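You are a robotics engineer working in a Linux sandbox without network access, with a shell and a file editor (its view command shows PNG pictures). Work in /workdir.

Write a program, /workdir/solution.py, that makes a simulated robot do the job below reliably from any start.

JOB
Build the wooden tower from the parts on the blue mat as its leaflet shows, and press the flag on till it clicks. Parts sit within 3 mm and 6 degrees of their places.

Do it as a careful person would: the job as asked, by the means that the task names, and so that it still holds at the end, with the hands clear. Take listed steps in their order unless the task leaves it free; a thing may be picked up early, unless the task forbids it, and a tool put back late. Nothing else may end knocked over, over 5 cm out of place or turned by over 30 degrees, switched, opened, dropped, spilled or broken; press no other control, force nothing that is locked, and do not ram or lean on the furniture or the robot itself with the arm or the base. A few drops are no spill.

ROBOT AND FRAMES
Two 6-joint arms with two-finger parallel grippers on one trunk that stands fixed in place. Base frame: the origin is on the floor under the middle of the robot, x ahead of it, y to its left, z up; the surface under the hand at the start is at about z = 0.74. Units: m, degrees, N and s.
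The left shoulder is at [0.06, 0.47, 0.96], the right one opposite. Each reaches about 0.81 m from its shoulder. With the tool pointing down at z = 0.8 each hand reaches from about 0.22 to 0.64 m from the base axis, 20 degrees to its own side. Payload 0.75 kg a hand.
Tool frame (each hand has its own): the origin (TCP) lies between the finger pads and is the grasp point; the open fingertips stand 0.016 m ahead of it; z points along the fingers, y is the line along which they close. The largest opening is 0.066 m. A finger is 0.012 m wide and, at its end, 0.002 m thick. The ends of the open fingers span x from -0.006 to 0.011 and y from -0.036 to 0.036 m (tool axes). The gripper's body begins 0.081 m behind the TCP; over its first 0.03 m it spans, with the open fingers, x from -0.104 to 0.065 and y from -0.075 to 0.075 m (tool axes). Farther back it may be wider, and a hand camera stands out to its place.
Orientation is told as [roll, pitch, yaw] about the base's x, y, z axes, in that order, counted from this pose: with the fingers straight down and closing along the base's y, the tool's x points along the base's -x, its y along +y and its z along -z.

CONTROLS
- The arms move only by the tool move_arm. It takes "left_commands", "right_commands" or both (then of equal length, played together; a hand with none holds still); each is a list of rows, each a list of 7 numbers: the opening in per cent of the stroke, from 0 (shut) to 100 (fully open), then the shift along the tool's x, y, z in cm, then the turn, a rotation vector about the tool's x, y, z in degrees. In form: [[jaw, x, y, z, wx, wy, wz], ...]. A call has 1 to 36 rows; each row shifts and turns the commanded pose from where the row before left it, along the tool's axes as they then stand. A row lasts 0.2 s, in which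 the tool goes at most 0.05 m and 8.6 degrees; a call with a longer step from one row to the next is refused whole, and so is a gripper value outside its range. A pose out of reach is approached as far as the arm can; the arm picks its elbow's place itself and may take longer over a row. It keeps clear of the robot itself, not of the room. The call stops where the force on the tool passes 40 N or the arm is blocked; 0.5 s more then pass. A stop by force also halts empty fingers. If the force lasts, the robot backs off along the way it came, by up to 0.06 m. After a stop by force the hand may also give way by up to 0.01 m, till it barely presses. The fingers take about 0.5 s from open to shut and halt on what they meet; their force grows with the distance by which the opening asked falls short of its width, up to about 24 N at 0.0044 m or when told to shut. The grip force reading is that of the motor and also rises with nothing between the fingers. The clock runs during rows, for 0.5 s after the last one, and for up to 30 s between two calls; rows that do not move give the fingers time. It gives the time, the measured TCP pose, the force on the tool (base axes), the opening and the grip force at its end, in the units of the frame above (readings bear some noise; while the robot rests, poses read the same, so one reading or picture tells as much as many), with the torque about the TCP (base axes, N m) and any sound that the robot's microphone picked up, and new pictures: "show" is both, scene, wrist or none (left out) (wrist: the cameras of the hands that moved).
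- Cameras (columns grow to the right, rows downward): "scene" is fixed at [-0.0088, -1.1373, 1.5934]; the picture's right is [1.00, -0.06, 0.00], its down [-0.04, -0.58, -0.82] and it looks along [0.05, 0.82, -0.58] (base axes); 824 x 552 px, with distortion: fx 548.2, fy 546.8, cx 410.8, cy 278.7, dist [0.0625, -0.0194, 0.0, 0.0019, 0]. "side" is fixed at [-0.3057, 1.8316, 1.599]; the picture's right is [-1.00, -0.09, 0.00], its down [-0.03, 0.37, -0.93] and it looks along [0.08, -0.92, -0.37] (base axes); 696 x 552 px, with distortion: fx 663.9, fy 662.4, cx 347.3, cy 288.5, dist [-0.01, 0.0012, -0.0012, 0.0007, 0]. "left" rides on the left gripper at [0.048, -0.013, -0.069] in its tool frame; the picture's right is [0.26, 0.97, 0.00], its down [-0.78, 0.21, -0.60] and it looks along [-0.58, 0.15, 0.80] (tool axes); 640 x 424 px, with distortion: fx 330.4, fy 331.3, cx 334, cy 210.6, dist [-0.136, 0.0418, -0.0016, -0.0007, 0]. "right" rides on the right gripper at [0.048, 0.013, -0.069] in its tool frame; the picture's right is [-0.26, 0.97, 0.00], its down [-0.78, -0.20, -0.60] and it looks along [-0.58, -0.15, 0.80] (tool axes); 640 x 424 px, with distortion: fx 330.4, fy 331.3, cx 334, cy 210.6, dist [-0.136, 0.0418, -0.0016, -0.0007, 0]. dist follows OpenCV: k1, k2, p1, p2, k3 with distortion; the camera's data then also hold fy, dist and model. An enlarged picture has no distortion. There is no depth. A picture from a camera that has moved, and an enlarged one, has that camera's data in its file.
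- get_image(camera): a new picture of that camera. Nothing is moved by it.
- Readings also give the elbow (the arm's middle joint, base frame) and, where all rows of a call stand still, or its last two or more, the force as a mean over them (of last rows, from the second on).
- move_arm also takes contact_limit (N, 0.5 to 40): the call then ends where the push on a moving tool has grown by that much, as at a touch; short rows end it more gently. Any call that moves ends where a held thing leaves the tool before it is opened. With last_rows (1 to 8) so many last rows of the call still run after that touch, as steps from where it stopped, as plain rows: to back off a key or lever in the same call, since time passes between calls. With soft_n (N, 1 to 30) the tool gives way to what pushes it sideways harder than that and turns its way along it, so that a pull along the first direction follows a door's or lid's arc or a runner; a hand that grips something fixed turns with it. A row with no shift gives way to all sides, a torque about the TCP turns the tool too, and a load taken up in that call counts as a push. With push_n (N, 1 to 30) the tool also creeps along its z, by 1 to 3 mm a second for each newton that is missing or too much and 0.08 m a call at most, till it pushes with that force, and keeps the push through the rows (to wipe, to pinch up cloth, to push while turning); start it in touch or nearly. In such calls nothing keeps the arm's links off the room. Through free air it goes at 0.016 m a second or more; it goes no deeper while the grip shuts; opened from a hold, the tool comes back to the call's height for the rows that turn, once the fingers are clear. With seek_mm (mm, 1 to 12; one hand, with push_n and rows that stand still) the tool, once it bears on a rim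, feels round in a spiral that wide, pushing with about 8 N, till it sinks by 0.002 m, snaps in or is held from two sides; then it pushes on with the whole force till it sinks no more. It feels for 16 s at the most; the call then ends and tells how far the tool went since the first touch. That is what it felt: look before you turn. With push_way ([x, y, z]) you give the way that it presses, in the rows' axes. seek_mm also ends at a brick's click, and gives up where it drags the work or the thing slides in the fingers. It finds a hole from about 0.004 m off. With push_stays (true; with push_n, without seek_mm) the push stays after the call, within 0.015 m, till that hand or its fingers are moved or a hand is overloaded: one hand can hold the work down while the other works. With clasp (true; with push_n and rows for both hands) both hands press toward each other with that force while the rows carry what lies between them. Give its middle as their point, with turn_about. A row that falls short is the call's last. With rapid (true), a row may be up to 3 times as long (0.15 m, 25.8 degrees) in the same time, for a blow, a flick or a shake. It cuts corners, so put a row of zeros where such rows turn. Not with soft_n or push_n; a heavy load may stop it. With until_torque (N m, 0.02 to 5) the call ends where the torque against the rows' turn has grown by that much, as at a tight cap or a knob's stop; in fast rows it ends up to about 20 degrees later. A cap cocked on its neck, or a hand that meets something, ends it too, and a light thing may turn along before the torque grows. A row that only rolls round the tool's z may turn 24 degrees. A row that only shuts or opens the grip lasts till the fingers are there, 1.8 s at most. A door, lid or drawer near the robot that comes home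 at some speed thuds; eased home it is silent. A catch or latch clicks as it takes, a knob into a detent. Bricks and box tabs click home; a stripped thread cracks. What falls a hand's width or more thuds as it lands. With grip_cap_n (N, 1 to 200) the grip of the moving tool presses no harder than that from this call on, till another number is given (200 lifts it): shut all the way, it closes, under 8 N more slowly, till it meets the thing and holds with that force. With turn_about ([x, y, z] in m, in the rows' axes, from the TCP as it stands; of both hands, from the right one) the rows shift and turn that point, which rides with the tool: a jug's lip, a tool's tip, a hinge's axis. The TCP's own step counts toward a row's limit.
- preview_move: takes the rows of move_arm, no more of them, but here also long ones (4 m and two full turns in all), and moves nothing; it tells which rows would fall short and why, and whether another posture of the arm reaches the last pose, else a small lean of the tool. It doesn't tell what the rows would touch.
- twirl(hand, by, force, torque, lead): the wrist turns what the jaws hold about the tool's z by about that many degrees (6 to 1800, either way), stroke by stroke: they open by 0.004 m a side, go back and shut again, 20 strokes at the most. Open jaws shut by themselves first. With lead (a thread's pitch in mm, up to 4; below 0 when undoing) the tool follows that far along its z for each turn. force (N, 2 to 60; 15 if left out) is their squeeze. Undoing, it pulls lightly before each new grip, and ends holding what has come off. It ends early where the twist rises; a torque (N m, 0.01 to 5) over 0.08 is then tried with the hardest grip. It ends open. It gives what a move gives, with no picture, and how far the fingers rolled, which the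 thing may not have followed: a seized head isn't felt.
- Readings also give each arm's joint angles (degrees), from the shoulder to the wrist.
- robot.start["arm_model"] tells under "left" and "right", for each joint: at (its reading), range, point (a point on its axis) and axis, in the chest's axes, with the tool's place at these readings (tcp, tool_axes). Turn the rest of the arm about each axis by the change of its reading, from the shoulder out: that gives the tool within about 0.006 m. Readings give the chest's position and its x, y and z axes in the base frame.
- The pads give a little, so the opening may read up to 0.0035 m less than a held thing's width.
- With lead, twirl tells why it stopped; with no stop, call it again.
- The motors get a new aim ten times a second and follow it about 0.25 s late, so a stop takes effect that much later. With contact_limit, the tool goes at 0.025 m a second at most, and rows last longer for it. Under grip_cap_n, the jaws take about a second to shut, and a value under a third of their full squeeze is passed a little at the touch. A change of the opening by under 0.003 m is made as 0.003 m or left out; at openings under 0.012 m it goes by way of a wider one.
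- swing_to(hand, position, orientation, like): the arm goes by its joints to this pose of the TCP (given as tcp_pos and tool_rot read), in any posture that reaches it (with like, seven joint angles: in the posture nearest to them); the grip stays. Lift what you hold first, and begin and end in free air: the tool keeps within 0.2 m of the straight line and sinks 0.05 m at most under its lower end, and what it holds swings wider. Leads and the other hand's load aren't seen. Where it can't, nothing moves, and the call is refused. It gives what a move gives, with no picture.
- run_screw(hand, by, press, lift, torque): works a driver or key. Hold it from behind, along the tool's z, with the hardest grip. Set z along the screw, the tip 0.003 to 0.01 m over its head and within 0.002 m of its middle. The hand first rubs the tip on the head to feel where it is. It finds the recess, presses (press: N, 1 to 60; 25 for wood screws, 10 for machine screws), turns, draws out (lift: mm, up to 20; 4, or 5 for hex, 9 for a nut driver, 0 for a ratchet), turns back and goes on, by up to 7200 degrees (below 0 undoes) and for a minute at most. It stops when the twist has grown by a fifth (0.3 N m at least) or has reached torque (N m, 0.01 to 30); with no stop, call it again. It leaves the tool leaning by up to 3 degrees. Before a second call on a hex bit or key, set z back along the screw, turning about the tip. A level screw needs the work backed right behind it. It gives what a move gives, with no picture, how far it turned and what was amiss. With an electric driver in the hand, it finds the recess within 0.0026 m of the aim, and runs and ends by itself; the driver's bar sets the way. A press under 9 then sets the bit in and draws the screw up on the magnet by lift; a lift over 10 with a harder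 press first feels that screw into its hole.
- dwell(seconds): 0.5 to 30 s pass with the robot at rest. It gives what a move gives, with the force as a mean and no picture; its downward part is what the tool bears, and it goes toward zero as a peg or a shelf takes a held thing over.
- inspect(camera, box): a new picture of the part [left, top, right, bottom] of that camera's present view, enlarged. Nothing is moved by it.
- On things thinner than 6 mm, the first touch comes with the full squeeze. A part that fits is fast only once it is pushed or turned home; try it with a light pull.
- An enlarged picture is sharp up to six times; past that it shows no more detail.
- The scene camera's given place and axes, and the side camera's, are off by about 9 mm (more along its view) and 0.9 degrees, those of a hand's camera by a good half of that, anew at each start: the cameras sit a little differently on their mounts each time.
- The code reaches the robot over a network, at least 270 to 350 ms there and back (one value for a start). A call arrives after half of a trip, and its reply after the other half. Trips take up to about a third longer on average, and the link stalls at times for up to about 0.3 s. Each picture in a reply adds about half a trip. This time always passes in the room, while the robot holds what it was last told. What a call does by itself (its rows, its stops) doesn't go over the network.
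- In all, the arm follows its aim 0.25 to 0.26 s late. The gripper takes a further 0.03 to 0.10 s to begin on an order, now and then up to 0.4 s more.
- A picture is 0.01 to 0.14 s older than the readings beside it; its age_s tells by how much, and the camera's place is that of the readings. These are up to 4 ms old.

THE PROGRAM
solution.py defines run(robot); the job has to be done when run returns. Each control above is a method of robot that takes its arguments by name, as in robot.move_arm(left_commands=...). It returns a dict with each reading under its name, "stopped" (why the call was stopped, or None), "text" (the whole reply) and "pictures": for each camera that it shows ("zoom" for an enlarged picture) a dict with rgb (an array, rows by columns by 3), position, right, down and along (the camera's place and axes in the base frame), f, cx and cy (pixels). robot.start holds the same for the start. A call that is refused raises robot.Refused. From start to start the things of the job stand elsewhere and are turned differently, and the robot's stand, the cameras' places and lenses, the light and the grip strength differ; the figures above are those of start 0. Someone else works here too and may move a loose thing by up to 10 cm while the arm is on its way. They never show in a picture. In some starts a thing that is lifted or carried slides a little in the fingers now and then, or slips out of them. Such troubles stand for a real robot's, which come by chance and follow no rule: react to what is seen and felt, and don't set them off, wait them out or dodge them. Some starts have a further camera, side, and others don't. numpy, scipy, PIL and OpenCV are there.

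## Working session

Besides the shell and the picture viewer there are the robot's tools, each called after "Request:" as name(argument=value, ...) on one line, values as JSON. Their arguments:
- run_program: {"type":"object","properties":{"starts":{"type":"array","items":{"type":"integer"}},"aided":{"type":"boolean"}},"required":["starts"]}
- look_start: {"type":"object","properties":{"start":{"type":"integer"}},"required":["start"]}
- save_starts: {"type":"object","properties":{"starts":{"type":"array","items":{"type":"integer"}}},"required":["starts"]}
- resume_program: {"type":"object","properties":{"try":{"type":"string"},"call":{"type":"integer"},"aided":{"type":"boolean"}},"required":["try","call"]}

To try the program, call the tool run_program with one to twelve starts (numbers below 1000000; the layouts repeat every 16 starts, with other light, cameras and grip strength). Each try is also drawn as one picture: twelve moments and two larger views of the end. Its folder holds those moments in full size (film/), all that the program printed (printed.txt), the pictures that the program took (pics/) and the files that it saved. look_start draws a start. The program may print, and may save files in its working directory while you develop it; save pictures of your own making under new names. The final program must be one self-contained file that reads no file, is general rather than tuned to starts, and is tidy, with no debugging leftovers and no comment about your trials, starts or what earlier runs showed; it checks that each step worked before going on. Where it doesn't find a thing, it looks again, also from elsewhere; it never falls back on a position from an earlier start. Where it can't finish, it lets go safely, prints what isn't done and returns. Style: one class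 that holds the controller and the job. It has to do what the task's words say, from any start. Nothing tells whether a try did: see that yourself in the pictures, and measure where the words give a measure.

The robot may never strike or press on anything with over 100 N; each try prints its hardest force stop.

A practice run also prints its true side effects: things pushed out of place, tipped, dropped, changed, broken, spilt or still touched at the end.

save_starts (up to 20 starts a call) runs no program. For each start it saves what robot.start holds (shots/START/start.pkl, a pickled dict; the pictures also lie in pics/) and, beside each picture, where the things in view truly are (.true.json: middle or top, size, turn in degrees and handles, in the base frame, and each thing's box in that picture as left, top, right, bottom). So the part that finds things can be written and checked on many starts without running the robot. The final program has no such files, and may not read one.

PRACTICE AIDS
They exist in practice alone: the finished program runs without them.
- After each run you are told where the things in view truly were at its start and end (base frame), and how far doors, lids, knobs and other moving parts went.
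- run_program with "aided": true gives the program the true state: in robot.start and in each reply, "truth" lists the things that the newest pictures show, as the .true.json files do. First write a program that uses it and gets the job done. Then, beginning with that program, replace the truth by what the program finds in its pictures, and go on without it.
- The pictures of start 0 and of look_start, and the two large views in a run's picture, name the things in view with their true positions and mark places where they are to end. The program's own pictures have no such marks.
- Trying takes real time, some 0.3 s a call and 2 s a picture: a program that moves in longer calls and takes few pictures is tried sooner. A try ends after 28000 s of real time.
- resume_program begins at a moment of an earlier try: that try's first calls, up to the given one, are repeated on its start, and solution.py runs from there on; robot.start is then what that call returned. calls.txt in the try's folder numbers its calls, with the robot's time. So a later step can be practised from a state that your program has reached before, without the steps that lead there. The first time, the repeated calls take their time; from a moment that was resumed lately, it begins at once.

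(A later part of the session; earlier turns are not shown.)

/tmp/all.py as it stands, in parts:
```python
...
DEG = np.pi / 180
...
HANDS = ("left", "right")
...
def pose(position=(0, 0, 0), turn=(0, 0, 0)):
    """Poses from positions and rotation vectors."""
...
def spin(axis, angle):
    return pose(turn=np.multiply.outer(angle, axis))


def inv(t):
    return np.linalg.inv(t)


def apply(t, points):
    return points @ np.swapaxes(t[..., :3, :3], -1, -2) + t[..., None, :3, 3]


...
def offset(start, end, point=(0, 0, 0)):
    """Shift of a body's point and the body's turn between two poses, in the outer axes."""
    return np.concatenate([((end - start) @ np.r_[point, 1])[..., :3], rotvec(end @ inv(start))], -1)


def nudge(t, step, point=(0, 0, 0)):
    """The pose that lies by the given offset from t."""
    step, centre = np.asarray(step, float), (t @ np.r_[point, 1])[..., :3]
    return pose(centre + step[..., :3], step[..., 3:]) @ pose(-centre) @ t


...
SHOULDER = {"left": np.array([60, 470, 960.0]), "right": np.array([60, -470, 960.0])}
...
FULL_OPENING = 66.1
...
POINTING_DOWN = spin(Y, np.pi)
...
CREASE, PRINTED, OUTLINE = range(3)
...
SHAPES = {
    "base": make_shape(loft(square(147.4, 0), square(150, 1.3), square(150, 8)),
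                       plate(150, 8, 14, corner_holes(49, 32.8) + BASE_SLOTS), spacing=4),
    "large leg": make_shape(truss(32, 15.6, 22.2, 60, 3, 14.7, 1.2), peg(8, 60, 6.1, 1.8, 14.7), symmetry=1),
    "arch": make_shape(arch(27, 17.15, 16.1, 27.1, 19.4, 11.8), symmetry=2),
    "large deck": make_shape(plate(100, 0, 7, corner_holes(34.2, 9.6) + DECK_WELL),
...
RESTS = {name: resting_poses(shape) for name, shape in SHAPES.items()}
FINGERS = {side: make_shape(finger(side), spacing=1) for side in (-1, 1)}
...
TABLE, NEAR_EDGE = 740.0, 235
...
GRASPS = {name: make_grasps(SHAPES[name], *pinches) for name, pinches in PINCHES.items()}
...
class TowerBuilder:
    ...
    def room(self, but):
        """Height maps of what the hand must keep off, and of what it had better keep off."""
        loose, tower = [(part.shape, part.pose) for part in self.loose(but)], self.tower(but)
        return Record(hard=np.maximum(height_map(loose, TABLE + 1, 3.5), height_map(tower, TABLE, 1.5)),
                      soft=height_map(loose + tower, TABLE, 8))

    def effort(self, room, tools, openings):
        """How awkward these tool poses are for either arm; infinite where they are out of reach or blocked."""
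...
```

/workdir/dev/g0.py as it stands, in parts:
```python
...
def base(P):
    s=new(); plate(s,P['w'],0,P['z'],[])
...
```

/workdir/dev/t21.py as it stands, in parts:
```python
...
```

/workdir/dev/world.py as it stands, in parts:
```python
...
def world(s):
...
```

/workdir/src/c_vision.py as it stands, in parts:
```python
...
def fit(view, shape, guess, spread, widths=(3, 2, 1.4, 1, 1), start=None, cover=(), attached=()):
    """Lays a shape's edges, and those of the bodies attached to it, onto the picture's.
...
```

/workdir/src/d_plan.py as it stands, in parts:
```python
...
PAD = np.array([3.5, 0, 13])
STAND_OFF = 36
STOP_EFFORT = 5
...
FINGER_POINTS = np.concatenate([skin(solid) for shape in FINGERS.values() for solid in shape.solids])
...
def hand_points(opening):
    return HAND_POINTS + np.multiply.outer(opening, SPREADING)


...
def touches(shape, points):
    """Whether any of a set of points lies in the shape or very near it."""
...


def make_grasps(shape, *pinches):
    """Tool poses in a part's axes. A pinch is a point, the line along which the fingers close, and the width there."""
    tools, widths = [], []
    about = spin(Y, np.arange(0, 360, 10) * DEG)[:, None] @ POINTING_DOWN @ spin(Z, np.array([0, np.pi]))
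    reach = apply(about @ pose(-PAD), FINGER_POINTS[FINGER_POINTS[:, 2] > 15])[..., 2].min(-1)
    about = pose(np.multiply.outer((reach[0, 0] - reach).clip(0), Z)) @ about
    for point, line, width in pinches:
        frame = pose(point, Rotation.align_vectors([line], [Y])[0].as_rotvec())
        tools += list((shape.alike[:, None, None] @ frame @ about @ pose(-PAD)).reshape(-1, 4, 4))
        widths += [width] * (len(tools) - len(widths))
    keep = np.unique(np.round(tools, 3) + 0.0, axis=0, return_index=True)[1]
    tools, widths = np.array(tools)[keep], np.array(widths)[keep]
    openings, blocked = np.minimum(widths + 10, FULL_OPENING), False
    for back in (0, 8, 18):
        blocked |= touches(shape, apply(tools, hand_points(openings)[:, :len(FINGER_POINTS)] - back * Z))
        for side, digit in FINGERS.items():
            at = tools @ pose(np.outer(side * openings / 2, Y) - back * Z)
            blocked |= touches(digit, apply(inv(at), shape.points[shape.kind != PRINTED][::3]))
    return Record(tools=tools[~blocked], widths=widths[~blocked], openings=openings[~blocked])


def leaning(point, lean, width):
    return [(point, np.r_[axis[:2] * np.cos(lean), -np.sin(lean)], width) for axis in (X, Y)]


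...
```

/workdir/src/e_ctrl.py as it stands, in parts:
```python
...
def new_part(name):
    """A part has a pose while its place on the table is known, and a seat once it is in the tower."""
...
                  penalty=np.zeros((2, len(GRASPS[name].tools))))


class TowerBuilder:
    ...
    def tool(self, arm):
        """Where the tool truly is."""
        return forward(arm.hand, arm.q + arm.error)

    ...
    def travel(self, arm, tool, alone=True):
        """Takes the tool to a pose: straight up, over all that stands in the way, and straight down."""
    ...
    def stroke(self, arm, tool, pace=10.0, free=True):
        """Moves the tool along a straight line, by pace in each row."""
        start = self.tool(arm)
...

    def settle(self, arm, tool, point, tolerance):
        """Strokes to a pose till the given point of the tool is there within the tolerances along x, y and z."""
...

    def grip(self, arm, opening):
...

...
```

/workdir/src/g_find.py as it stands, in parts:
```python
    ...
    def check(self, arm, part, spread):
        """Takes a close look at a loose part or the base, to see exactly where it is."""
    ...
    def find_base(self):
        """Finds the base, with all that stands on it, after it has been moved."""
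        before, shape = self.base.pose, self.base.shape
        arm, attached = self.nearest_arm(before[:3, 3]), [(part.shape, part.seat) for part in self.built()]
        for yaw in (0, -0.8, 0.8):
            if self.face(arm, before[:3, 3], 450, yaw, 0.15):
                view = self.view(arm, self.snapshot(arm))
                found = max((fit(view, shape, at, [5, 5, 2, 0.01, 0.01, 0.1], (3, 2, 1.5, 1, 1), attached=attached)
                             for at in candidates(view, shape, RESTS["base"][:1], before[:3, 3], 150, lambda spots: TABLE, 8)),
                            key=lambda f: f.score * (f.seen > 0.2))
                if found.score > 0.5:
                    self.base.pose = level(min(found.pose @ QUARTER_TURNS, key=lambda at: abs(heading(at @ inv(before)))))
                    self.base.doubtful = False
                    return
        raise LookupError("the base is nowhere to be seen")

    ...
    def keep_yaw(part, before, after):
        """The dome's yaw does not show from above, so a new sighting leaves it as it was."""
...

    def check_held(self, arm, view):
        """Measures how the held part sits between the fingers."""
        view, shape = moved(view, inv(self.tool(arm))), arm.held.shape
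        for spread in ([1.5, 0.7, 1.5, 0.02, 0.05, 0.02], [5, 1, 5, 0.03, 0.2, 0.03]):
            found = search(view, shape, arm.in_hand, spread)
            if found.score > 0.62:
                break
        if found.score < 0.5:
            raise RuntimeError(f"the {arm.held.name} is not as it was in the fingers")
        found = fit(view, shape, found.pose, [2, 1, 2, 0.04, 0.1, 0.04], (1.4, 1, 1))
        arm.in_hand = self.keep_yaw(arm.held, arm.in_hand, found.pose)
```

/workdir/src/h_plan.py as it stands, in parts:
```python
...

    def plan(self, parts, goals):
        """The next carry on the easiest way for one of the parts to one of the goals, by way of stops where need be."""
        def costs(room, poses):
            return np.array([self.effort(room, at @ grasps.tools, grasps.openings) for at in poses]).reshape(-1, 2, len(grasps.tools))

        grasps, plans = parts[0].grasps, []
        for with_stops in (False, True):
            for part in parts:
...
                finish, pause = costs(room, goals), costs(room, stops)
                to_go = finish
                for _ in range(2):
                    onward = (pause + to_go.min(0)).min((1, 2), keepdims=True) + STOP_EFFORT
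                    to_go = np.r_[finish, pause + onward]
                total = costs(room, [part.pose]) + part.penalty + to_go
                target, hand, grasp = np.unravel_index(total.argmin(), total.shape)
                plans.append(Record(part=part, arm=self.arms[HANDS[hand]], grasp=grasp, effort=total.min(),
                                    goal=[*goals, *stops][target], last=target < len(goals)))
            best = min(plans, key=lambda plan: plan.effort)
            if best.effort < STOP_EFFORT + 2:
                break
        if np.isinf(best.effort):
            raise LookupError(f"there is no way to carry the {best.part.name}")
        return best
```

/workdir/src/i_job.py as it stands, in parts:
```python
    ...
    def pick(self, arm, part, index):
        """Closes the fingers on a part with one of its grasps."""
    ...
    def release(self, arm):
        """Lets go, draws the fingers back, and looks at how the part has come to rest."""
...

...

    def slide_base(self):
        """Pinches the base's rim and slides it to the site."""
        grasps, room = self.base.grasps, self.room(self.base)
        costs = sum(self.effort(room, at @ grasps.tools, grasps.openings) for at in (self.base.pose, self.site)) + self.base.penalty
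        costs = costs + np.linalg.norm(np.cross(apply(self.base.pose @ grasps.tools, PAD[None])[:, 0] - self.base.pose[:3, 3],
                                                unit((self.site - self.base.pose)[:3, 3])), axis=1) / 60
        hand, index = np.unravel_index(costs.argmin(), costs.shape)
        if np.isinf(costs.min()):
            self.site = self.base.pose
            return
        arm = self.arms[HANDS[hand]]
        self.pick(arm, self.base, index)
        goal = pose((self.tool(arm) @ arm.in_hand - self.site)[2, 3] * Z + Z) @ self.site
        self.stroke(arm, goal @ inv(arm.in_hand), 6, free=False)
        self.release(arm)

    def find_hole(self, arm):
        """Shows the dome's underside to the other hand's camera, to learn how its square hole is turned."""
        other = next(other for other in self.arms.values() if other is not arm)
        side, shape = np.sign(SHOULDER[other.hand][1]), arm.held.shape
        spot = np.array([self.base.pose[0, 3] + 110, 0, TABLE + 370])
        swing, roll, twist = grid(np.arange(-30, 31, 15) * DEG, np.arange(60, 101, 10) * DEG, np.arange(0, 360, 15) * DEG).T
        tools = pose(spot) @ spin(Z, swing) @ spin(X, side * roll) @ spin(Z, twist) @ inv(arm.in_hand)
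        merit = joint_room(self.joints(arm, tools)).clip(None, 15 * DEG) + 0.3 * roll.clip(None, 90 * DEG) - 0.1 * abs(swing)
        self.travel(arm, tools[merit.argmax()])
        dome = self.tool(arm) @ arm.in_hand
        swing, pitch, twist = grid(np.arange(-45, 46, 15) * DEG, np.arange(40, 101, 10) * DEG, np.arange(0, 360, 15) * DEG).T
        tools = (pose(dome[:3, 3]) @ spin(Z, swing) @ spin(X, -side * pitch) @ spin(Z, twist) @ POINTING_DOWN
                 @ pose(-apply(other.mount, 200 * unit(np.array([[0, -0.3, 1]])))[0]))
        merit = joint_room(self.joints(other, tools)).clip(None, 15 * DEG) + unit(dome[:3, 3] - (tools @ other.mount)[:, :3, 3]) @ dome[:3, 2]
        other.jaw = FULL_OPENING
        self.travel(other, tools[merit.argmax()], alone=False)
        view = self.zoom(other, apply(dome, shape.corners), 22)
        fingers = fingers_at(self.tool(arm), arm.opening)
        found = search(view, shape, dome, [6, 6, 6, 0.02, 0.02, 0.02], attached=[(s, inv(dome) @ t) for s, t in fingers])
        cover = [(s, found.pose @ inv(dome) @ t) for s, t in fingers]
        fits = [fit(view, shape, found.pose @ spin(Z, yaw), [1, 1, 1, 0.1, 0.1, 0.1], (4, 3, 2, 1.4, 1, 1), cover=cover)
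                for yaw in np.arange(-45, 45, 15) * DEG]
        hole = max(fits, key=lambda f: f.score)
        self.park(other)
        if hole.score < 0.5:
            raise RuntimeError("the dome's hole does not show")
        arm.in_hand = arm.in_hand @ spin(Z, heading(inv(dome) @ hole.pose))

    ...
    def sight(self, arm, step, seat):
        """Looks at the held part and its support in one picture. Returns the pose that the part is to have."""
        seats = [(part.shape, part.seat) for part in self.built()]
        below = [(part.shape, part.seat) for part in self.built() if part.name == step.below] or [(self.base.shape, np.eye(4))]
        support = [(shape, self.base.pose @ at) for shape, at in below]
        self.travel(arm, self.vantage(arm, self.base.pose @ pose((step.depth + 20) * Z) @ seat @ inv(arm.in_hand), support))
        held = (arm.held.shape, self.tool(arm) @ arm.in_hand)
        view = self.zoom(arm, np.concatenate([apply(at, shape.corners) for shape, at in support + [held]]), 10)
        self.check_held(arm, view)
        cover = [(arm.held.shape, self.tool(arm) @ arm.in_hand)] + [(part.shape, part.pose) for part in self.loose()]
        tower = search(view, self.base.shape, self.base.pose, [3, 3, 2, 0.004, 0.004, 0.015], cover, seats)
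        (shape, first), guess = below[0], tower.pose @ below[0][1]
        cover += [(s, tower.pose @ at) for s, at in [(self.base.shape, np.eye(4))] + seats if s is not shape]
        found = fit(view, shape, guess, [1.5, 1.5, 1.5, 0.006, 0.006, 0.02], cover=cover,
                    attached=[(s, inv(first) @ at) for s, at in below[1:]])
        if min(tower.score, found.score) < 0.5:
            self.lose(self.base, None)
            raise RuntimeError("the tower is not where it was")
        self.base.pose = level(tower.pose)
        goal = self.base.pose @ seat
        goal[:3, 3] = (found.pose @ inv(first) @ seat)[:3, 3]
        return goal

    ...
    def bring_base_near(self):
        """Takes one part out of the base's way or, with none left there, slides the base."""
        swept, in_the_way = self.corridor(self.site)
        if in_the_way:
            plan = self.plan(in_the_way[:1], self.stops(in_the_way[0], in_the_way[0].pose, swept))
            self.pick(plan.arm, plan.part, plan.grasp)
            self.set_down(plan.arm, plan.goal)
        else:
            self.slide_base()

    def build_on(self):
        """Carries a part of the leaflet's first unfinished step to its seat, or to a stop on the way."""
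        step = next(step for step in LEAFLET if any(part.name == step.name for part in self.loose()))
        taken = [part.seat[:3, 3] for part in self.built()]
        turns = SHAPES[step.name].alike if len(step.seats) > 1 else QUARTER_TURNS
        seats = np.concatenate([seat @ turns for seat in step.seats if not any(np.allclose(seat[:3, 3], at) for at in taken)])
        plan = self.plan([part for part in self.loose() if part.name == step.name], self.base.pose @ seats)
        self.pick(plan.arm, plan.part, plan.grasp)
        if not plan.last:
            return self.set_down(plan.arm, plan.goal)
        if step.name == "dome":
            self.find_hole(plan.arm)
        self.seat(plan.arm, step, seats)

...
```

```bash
exec(open('/workdir/dev/lib.py').read())
def world(s):
    d=sorted(glob.glob('/workdir/runs/01[89]_start%d'%s))[0]; base,arms,parts,blue,DBG=pickle.load(open(d+'/world.pkl','rb'))
    b=TowerBuilder(Dummy(load(d)[:1])); b.base.pose=base; b.blue=np.unpackbits(blue).reshape(800,1400)>0
    for h,a in b.arms.items(): vars(a).update(vars(arms[h])); a.lens=make_view(b.robot.start['pictures'][h],a.mount)
    for p,(n,t,sc) in zip(b.parts,parts): p.pose=t
    extra={3:[(360,120,44)],4:[(758,262,-132)],12:[(579,417,28),(424,-140,0)],8:[(255,-130,20)],10:[(663,-137,14)]}
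    for p,(x,y,a) in zip(b.missing(),extra.get(s,[])): p.pose=pose([x,y,TABLE],a*DEG*Z)@RESTS[p.name][1 if p.name=='flag' else 0]
    b.map_mat(); return b
E
cat > dev/t21.py <<'E'
exec(open('/workdir/dev/world.py').read())
T=TowerBuilder; OUT=[]
def pick(s,arm,part,k):
    arm.in_hand=inv(part.grasps.tools[k]); arm.held=part; arm.opening=part.grasps.widths[k]; t=part.pose@part.grasps.tools[k]; arm.q=s.joints(arm,t)
    OUT.append('%s%s:%s%d'%(part.name[0],part.name.split()[-1][0],arm.hand[0].upper(),np.degrees(np.arccos(-t[2,2].clip(-1,1)))))
    if part is not s.base: part.pose=None
def set_down(s,arm,goal): arm.held.pose=goal; arm.held=None; OUT[-1]+='>(%d,%d)'%tuple(goal[:2,3])
def seat(s,arm,step,seats):
    part=arm.held; c=s.effort(s.room(part),s.base.pose@seats@inv(arm.in_hand),np.full(len(seats),arm.opening+10))[HANDS.index(arm.hand)]
    part.seat=seats[c.argmin()]; arm.held=None
def stroke(s,arm,tool,*a,**k): arm.q=s.joints(arm,tool)
def release(s,arm): arm.held.pose=s.tool(arm)@arm.in_hand; arm.held=None
_plan=T.plan
def plan(s,*a):
    p=_plan(s,*a)
    if p.effort>7: OUT.append('[%.0f]'%p.effort)
    return p
T.pick,T.set_down,T.seat,T.stroke,T.release,T.find_hole,T.plan=pick,set_down,seat,stroke,release,lambda s,a:0,plan
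for s in map(int,sys.argv[1:]):
    b=world(s); OUT.clear(); t0=time.time()
    try:
        while len(b.built())<20 and len(OUT)<70: b.advance()
    except LookupError as e: OUT.append('FAIL %s'%e)
    print(s,b.site[:2,3],sum(':' in o for o in OUT),'%.0fs'%(time.time()-t0),' '.join(OUT),flush=True)
E
(python3 dev/t21.py 0 1 2 3 4 5 > /tmp/a.txt 2>&1 &  python3 dev/t21.py 7 8 9 10 12 14 > /tmp/b.txt 2>&1; wait); cat /tmp/a.txt /tmp/b.txt
```

```text
0 [370.   0.] 16 9s ll:L20>(281,-156) ll:L19>(556,78) sl:L15>(359,115) sl:R14>(306,-237) ms:R0>(430,-250) ns:R0>(480,-300) cc:R0>(480,-240) bb:R9 ll:R17 ll:L17 ll:L18 ll:L17 aa:L0 aa:R0 aa:L0 aa:L9 FAIL there is no way to carry the large deck
1 [370.   0.] 19 14s aa:R10>(330,-250) ms:R0>(360,-130) cc:L0>(410,200) dd:L0>(350,160) bb:L20 ll:L18 ll:L17 ll:L17 ll:L20 aa:L0 aa:R0 aa:L0 [9] aa:L10>(410,130) aa:L9 ld:R0 sl:L15 sl:L16 sl:R16 sl:L15 FAIL there is no way to carry the small deck
2 [400.  20.] 20 7s aa:R0>(280,-170) aa:L0>(440,240) bb:L0 ll:L18 ll:L18 ll:L18 ll:L20 aa:L0 aa:L0 aa:R0 aa:L9 ld:R0 sl:L15 sl:L15 sl:L16 sl:R15 sd:R9 ws:R19 ms:R20 ns:R19 FAIL there is no way to carry the cabin
3 [370.   0.] 16 8s aa:L19>(530,60) aa:R30>(340,-330) sl:R15>(335,-260) sl:R15>(398,-346) sl:R16>(425,-390) ws:R0>(510,-390) ms:R0>(340,-210) bb:R0 ll:L20 ll:R26 ll:L27 ll:R32 aa:L0 aa:R0 aa:L0 aa:L20 FAIL there is no way to carry the large deck
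4 [370.  40.] 1 25s ns:L10>(400,210) FAIL there is no way to carry the flag
5 [370.  20.] 14 8s aa:L0>(420,160) aa:L0>(490,150) sl:R16>(333,-262) sl:R14>(336,-297) ms:R10>(340,-200) bb:R9 ll:L18 ll:L18 ll:L21 ll:L25 aa:L0 aa:L0 aa:L0 aa:L9 FAIL there is no way to carry the large deck
7 [370.  20.] 27 27s aa:L0>(470,260) aa:L20>(330,290) sl:L14>(333,191) sl:L16>(391,173) ns:L0>(450,290) cc:R10>(410,-180) bb:L10 ll:L17 ll:L18 ll:L19 ll:L21 aa:L0 aa:L0 aa:L0 aa:L9 ld:R20 sl:L15 sl:L15 sl:L14 sl:L16 sd:R9 ws:R9 ms:L9 ns:L9 cc:R20 [9] dd:R39 [9] ff:R30
8 [415.  20.] 19 11s ll:R20>(288,-243) aa:R40>(420,-300) aa:R10>(440,-350) sl:R15>(366,-337) bb:R10 ll:R18 ll:L17 ll:L21 [12] ll:L41>(539,103) ll:L17 aa:L0 aa:R0 aa:R0 aa:L9 ld:R0 sl:L15 sl:L15 sl:R15 sl:R16 FAIL there is no way to carry the small deck
9 [415.  20.] 17 10s aa:L0>(390,240) sl:R15>(275,-240) sl:R15>(276,-187) bb:L9 ll:L18 ll:L17 ll:L18 ll:L20 aa:L0 aa:L0 aa:L10 aa:L20 ld:R10 sl:L15 sl:R17 sl:R15 sl:R16 FAIL there is no way to carry the small deck
10 [370. -20.] 21 15s aa:L0>(380,120) aa:L0>(470,160) sl:R15>(317,-302) sl:R15>(317,-222) ws:R0>(380,-160) dd:R0>(480,-270) bb:R9 ll:L17 ll:L20 ll:L21 ll:L20 aa:L0 aa:L0 aa:L9 [13] aa:L29>(500,-70) aa:R9 ld:R0 sl:R15 sl:R15 sl:R16 sl:L15 FAIL there is no way to carry the small deck
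12 [370.  60.] 1 4s sl:L15>(356,328) FAIL there is no way to carry the small deck
14 [370.   0.] 3 28s aa:R0>(410,-250) sl:L18>(342,126) sl:R15>(337,-242) FAIL there is no way to carry the flag
```

```bash
cd /workdir; python3 - <<'E'
p='/workdir/src/h_plan.py'; s=open(p).read()
s=s.replace('''                total = costs(room, [part.pose])''','''                sunk = max(0, TABLE - apply(part.pose, part.shape.corners)[:, 2].min())
                total = costs(room, [pose(sunk * Z) @ part.pose])''')
open(p,'w').write(s)
E
(python3 dev/t21.py 0 1 2 3 4 5 > /tmp/a.txt 2>&1 &  python3 dev/t21.py 7 8 9 10 12 14 > /tmp/b.txt 2>&1; wait); cat /tmp/a.txt /tmp/b.txt
```

```text
0 [370.   0.] 29 26s ll:L20>(281,-156) ll:L19>(556,78) sl:L15>(359,115) sl:R14>(306,-237) ms:R0>(430,-250) ns:R0>(480,-300) cc:R0>(480,-240) bb:R9 ll:R17 ll:L17 ll:L18 ll:L17 aa:L0 aa:R0 aa:L0 aa:L9 ld:R0 sl:R15 sl:R16 sl:L16 sl:L15 sd:R10 ws:R9 ms:R9 ns:R20 cc:R20 dd:R19 [11] ff:R0>(408,-204) ff:R40
1 [370.   0.] 26 15s aa:R10>(330,-250) ms:R0>(360,-130) cc:L0>(410,200) dd:L0>(350,160) bb:L20 ll:L18 ll:L17 ll:L17 ll:L20 aa:L0 aa:R0 aa:L0 [9] aa:L10>(410,130) aa:L9 ld:R0 sl:L15 sl:L16 sl:R16 sl:L15 sd:R9 ws:R9 ms:R10 ns:R20 cc:L20 dd:L20 ff:R39
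2 [400.  20.] 23 20s aa:R0>(280,-170) aa:L0>(440,240) bb:L0 ll:L18 ll:L18 ll:L18 ll:L20 aa:L0 aa:L0 aa:R0 aa:L9 ld:R0 sl:L15 sl:L15 sl:L16 sl:R15 sd:R9 ws:R19 ms:R20 ns:R19 cc:L19 dd:R29 [8] ff:R30
3 [370.   0.] 28 9s aa:L19>(530,60) aa:R30>(340,-330) sl:R15>(335,-260) sl:R15>(398,-346) sl:R16>(425,-390) ws:R0>(510,-390) ms:R0>(340,-210) bb:R0 ll:L20 ll:R26 ll:L27 ll:R32 aa:L0 aa:R0 aa:L0 aa:L20 ld:R0 sl:R15 sl:R15 sl:R15 sl:L14 sd:R9 ws:R10 ms:R9 ns:R30 cc:R20 dd:R19 ff:R50
4 [370.  40.] 10 12s ns:L10>(400,210) ff:L0>(490,269) bb:L9 ll:L18 ll:L18 ll:L17 ll:L25 aa:L0 aa:L0 aa:L0 FAIL there is no way to carry the arch
5 [370.  20.] 26 9s aa:L0>(420,160) aa:L0>(490,150) sl:R16>(333,-262) sl:R14>(336,-297) ms:R10>(340,-200) bb:R9 ll:L18 ll:L18 ll:L21 ll:L25 aa:L0 aa:L0 aa:L0 aa:L9 ld:R9 sl:L15 sl:R15 sl:R15 sl:R14 sd:R10 ws:R9 ms:R20 ns:L9 cc:R19 dd:R19 ff:R30
7 [370.  20.] 27 30s aa:L0>(470,260) aa:L20>(330,290) sl:L14>(333,191) sl:L16>(391,173) ns:L0>(450,290) cc:R10>(410,-180) bb:L10 ll:L17 ll:L18 ll:L19 ll:L21 aa:L0 aa:L0 aa:L0 aa:L9 ld:R20 sl:L15 sl:L15 sl:L14 sl:L16 sd:R9 ws:R9 ms:L9 ns:L9 cc:R20 [9] dd:R39 [8] ff:R30
8 [415.  20.] 26 10s ll:R20>(288,-243) aa:R40>(420,-300) aa:R0>(380,-190) sl:R15>(366,-337) bb:R10 ll:R18 ll:L17 ll:L21 [12] ll:L41>(539,103) ll:L17 aa:L0 aa:R0 aa:R0 aa:L9 ld:R0 sl:L15 sl:L15 sl:R15 sl:R16 sd:R20 ws:R20 ms:R20 ns:R29 cc:R29 dd:R30 ff:R40
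9 [415.  20.] 24 9s aa:L0>(390,240) sl:R15>(275,-240) sl:R15>(276,-187) bb:L9 ll:L18 ll:L17 ll:L18 ll:L20 aa:L0 aa:L0 aa:L10 aa:L20 ld:R10 sl:L15 sl:R17 sl:R15 sl:R16 sd:R20 ws:L10 ms:L10 ns:L20 cc:R29 dd:R29 ff:R39
10 [370. -20.] 28 16s aa:L0>(380,120) aa:L0>(470,160) sl:R15>(317,-302) sl:R15>(317,-222) ws:R0>(380,-160) dd:R0>(480,-270) bb:R9 ll:L17 ll:L20 ll:L21 ll:L20 aa:L0 aa:L0 aa:L9 [13] aa:L29>(500,-70) aa:R9 ld:R0 sl:R15 sl:R15 sl:R16 sl:L15 sd:R0 ws:R0 ms:R9 ns:R10 cc:R40 dd:R20 ff:R29
12 [370.  60.] 24 8s sl:L15>(356,328) sd:L0>(480,310) ns:R10>(360,-130) bb:L9 ll:L17 ll:L17 ll:L18 ll:L17 aa:L0 aa:L0 aa:L0 aa:L9 ld:R9 sl:L15 sl:L15 sl:L16 sl:L15 sd:L0 ws:R19 ms:R20 ns:R30 cc:R29 dd:R30 ff:R30
14 [370.   0.] 26 27s aa:R0>(410,-250) sl:L18>(342,126) sl:R15>(337,-242) ff:R10>(415,-158) bb:R20 ll:L17 ll:L17 ll:L20 ll:L32 aa:L0 aa:R0 aa:L0 aa:L9 ld:R9 sl:R15 sl:L15 sl:L16 sl:L17 sd:R9 ws:R10 ms:R10 ns:R19 cc:R20 dd:R20 [11] ff:R0>(408,-204) ff:R40
```

```bash
cd /workdir
cat > dev/t22.py <<'E'
exec(open('/workdir/dev/world.py').read())
b=world(4); print({k:(v['range'] if isinstance(v,dict) and 'range' in v else '') for k,v in enumerate(b.robot.start['arm_model']['left']['joints'])} if 'joints' in b.robot.start['arm_model']['left'] else b.robot.start['arm_model']['left'].keys())
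for p in b.parts: p.pose=None
b.base.pose=None; b.clutter[:]=TABLE; room=b.room(None)
for name,g in GRASPS.items():
    out=[]
    for yaw in np.arange(0,360,10)*DEG:
        far=0
        for d in range(560,780,10):
            at=pose(np.r_[SHOULDER['left'][:2]+d*np.array([np.cos(.4),-np.sin(.4)]),TABLE],yaw*Z)@RESTS[name][1 if name=='flag' else 0]
            if np.isfinite(b.effort(room,at@g.tools,g.openings)[0].min()): far=d
        out.append(far)
    print(name,np.percentile(out,[0,10,25,50,100]))
E
python3 dev/t22.py
```

```text
dict_keys(['at', 'range', 'point', 'axis', 'slides', 'tcp', 'tool_axes'])
base [760. 760. 760. 770. 770.]
large leg [640. 690. 710. 720. 750.]
arch [670. 680. 690. 710. 740.]
large deck [670. 675. 680. 680. 690.]
small leg [640. 685. 700. 720. 740.]
small deck [670. 675. 690. 700. 710.]
wide shaft [680. 685. 700. 710. 730.]
middle shaft [670. 680. 700. 710. 730.]
narrow shaft [670. 680. 690. 710. 730.]
cabin [670. 675. 690. 700. 720.]
dome [710. 710. 710. 710. 720.]
flag [580.  590.  617.5 665.  720. ]
```

```bash
cd /workdir; python3 - <<'E'
def sub(p,*pairs):
    s=open(p).read()
    for a,b in pairs:
        assert a in s,(p,a); s=s.replace(a,b)
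    open(p,'w').write(s)
open('/workdir/dev/sub.py','w').write('''def sub(p,*pairs):
    p='/workdir/src/'+p if '/' not in p else p
    s=open(p).read()
    for a,b in pairs:
        assert a in s,(p,a); s=s.replace(a,b)
    open(p,'w').write(s)
''')
s=open('src/d_plan.py').read()
a=s.index('def make_grasps'); b=s.index('def leaning')
s=s[:a]+'''def unblocked(shape, tools, widths, openings):
    """Those of the grasps whose open fingers get past the part itself."""
    openings, blocked = np.minimum(openings, FULL_OPENING), False
    for back in (0, 8, 18):
        blocked |= touches(shape, apply(tools, hand_points(openings)[:, :len(FINGER_POINTS)] - back * Z))
        for side, digit in FINGERS.items():
            at = tools @ pose(np.outer(side * openings / 2, Y) - back * Z)
            blocked |= touches(digit, apply(inv(at), shape.points[shape.kind != PRINTED][::3]))
    return Record(tools=tools[~blocked], widths=widths[~blocked], openings=openings[~blocked])


def make_grasps(shape, *pinches):
    """Tool poses in a part's axes. A pinch is a point, the line along which the fingers close, and the width there."""
    tools, widths = [], []
    about = spin(Y, np.arange(0, 360, 10) * DEG)[:, None] @ POINTING_DOWN @ spin(Z, np.array([0, np.pi])) @ pose(-PAD)
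    lowest = apply(about, FINGER_POINTS[FINGER_POINTS[:, 2] > 15])[..., 2].min(-1)
    about = pose(np.multiply.outer((lowest[0, 0] - lowest).clip(0), Z)) @ about
    for point, line, width in pinches:
        frame = pose(point, Rotation.align_vectors([line], [Y])[0].as_rotvec())
        tools += list((shape.alike[:, None, None] @ frame @ about).reshape(-1, 4, 4))
        widths += [width] * (len(tools) - len(widths))
    keep = np.unique(np.round(tools, 3) + 0.0, axis=0, return_index=True)[1]
    tools, widths = np.array(tools)[keep], np.array(widths)[keep]
    return unblocked(shape, tools, widths, widths + 10)


def rough_grasps(name, at):
    """A resting part's grasps, twisted about the vertical: good for moving it, though not for seating it."""
    grasps, twists = GRASPS[name], np.outer([-36, -18, 18, 36], [0, 0, 0, 0, 0, DEG])
    tools = inv(at) @ nudge((at @ grasps.tools)[:, None], twists, PAD).reshape(-1, 4, 4)
    widths = np.repeat(grasps.widths, len(twists))
    return unblocked(SHAPES[name], tools, widths, 1.25 * widths + 20)


'''+s[b:]
open('src/d_plan.py','w').write(s)
s=open('src/h_plan.py').read()
a=s.index('    def plan(self')
s=s[:a]+'''    def plan(self, parts, goals, grasps):
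        """The first carry of the easiest way for one of the parts to one of the goals, by way of stops where need be."""
        def costs(room, poses):
            return np.array([self.effort(room, at @ grasps.tools, grasps.openings) for at in poses]).reshape(-1, 2, len(grasps.tools))

        plans = []
        for with_stops in (False, True)[:1 + (grasps is GRASPS[parts[0].name])]:
            for part in parts:
                room, stops = self.room(part), self.stops(part, part.pose) if with_stops else []
                sunk = max(0, TABLE - apply(part.pose, part.shape.corners)[:, 2].min())
                start, finish, pause = costs(room, [pose(sunk * Z) @ part.pose]), costs(room, goals), costs(room, stops)
                to_go = finish
                for _ in range(2):
                    onward = (pause + to_go.min(0)).min((1, 2), keepdims=True) + STOP_EFFORT
                    to_go = np.r_[finish, pause + onward]
                total = start + to_go + part.failures * np.random.default_rng(part.failures).random(start.shape)
                target, hand, index = np.unravel_index(total.argmin(), total.shape)
                plans.append(Record(part=part, arm=self.arms[HANDS[hand]], grasp=grasps.tools[index], width=grasps.widths[index],
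                                    opening=grasps.openings[index], goal=[*goals, *stops][target], last=target < len(goals),
                                    effort=total.min()))
            best = min(plans, key=lambda plan: plan.effort)
            if best.effort < STOP_EFFORT + 2:
                break
        return best

    def plan_carry(self, parts, goals):
        """Like plan. Where no proper grasp reaches any of the parts, a rough one brings one of them nearer."""
        best = self.plan(parts, goals, GRASPS[parts[0].name])
        for part in parts:
            if np.isinf(best.effort):
                stops = [stop for stop in self.stops(part, part.pose) if stop[2, :3] @ part.pose[2, :3] > 0.95]
                best = self.plan([part], stops[::3], rough_grasps(part.name, part.pose))
                best.last = False
        if np.isinf(best.effort):
            raise LookupError(f"there is no way to carry the {best.part.name}")
        return best

'''
open('src/h_plan.py','w').write(s)
sub('src/e_ctrl.py',('''    return Record(name=name, shape=SHAPES[name], grasps=GRASPS[name], pose=None, seat=None, doubtful=False,
                  penalty=np.zeros((2, len(GRASPS[name].tools))))''','''    return Record(name=name, shape=SHAPES[name], pose=None, seat=None, doubtful=False, failures=0)'''))
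sub('src/g_find.py',('''        """Measures how the held part sits between the fingers."""''','''        """Measures how the held part sits between the fingers. Tells whether that worked."""'''),
('''        if found.score < 0.5:
            raise RuntimeError(f"the {arm.held.name} is not as it was in the fingers")
        found = fit(view, shape, found.pose, [2, 1, 2, 0.04, 0.1, 0.04], (1.4, 1, 1))
        arm.in_hand = self.keep_yaw(arm.held, arm.in_hand, found.pose)
''','''        if found.score > 0.5:
            refined = fit(view, shape, found.pose, [2, 1, 2, 0.04, 0.1, 0.04], (1.4, 1, 1))
            arm.in_hand = self.keep_yaw(arm.held, arm.in_hand, refined.pose)
        return found.score > 0.5
'''))
s=open('src/i_job.py').read()
a=s.index('    def pick('); b=s.index('    def release(')
s=s[:a]+'''    def pick(self, plan):
        """Closes the fingers on a part."""
        arm, part, grasp, planned = plan.arm, plan.part, plan.grasp, plan.part.pose
        arm.jaw = plan.opening
        self.travel(arm, part.pose @ grasp @ pose(-STAND_OFF * Z))
        for _ in range(3):
            before = part.pose
            self.check(arm, part, [3, 3, 2, 0.012, 0.012, 0.05])
            if (abs(offset(planned, part.pose)) > [12, 12, 12, 0.2, 0.2, 0.2]).any():
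                raise RuntimeError(f"the {part.name} has moved")
            if (abs(offset(before, part.pose, apply(grasp, PAD[None])[0])) < [3, 3, 3, 0.06, 0.06, 0.06]).all():
                break
            self.stroke(arm, part.pose @ grasp @ pose(-STAND_OFF * Z))
        part.failures += 1
        self.stroke(arm, part.pose @ grasp @ pose(-12 * Z))
        self.settle(arm, part.pose @ grasp, PAD, [1.3, 1.3, 1.3])
        arm.in_hand = inv(self.tool(arm)) @ part.pose
        self.grip(arm, 0)
        if not plan.width - 4 < arm.opening < plan.opening - 5:
            self.grip(arm, plan.opening)
            raise RuntimeError(f"the fingers have missed the {part.name}")
        arm.held, part.pose = part, part.pose if part is self.base else None
        part.failures -= 1

'''+s[b:]
a=s.index('    def slide_base('); b=s.index('    def find_hole(')
s=s[:a]+'''    def slide_base(self):
        """Pinches the base's rim and slides it to the site. Where no pinch gets it there, it stays."""
        plan = self.plan([self.base], [self.site], GRASPS["base"])
        if np.isinf(plan.effort):
            self.site = self.base.pose
            return
        self.pick(plan)
        height = (self.tool(plan.arm) @ plan.arm.in_hand)[2, 3] - TABLE + 1
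        self.stroke(plan.arm, pose(height * Z) @ self.site @ inv(plan.arm.in_hand), 6, free=False)
        self.release(plan.arm)

'''+s[b:]
open('src/i_job.py','w').write(s)
sub('src/h_plan.py',("for with_stops in (False, True)[:1 + (grasps is GRASPS[parts[0].name])]:","for with_stops in (False, True)[:1 + may_stop]:"),("def plan(self, parts, goals, grasps):","def plan(self, parts, goals, grasps, may_stop=False):"),("best = self.plan(parts, goals, GRASPS[parts[0].name])","best = self.plan(parts, goals, GRASPS[parts[0].name], may_stop=True)"))
sub('src/i_job.py',("plan = self.plan(in_the_way","plan = self.plan_carry(in_the_way"),("plan = self.plan([part for","plan = self.plan_carry([part for"),("self.pick(plan.arm, plan.part, plan.grasp)","self.pick(plan)"),
('''        self.check_held(arm, view)
''','''        if not self.check_held(arm, view):
            raise RuntimeError(f"the {arm.held.name} is not as it was in the fingers")
'''))
sub('/workdir/dev/t21.py',('''def pick(s,arm,part,k):
    arm.in_hand=inv(part.grasps.tools[k]); arm.held=part; arm.opening=part.grasps.widths[k]; t=part.pose@part.grasps.tools[k];''','''def pick(s,p):
    arm,part=p.arm,p.part; arm.in_hand=inv(p.grasp); arm.held=part; arm.opening=p.width; t=part.pose@p.grasp; OUT.extend(['ROUGH']*int(p.opening>p.width+11));'''),("def plan(s,*a):\n    p=_plan(s,*a)","def plan(s,*a,**k):\n    p=_plan(s,*a,**k)"))
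E
(python3 dev/t21.py 4 > /tmp/a.txt 2>&1 &  python3 dev/t21.py 8 10 > /tmp/b.txt 2>&1; wait); cat /tmp/a.txt /tmp/b.txt
```

```text
4 [370.  40.] 10 17s ns:L10>(400,210) ff:L0>(490,269) bb:L9 ll:L18 ll:L18 ll:L17 ll:L25 aa:L0 aa:L0 aa:L0 [inf] [inf] FAIL there is no way to carry the arch
8 [415.  20.] 26 12s ll:R20>(288,-243) aa:R40>(420,-300) aa:R0>(380,-190) sl:R15>(366,-337) bb:R0 ll:R18 ll:L17 ll:L21 [12] ll:L41>(539,103) ll:L17 aa:L0 aa:R0 aa:R0 aa:L9 ld:R0 sl:L15 sl:L15 sl:R15 sl:R16 sd:R20 ws:R20 ms:R20 ns:R29 cc:R29 dd:R30 ff:R40
10 [370. -20.] 28 18s aa:L0>(380,120) aa:L0>(470,160) sl:R15>(317,-302) sl:R15>(317,-222) ws:R0>(380,-160) dd:R0>(480,-270) bb:R0 ll:L17 ll:L20 ll:L21 ll:L20 aa:L0 aa:L0 aa:L9 [13] aa:L29>(500,-70) aa:R9 ld:R0 sl:R15 sl:R15 sl:R16 sl:L15 sd:R0 ws:R0 ms:R9 ns:R10 cc:R40 dd:R20 ff:R29
```

```bash
cd /workdir && ls . src dev && wc -l src/*
```

```text
.:
dev
pics
runs
shots
solution.py
src
start0

dev:
a8.py
a9.py
armdata.pkl
bundle.py
f0.py
f1.py
f2.py
g0.py
gr0.py
gr1.py
gr2.py
hook.py
init.pkl
k0.py
k1.py
k2.py
kin.py
lib.py
m0.py
m1.py
m2.py
mk.sh
mont.py
obs.pkl
par.json
plot.py
sub.py
t1.py
t10.py
t11.py
t12.py
t13.py
t14.py
t15.py
t16.py
t17.py
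t18.py
t19.py
t2.py
t20.py
t21.py
t22.py
t3.py
t4.py
t5.py
t6.py
t7.py
t8.py
t9.py
world.py
x_common.py
x_drag.py
x_drag2.py
x_stiff.py
x_survey.py
x_under.py

src:
a_base.py
b_shapes.py
c_vision.py
d_plan.py
e_ctrl.py
f_look.py
g_find.py
h_plan.py
i_job.py
  131 src/a_base.py
  177 src/b_shapes.py
  244 src/c_vision.py
  153 src/d_plan.py
  171 src/e_ctrl.py
  108 src/f_look.py
  115 src/g_find.py
   96 src/h_plan.py
  253 src/i_job.py
 1448 total
```

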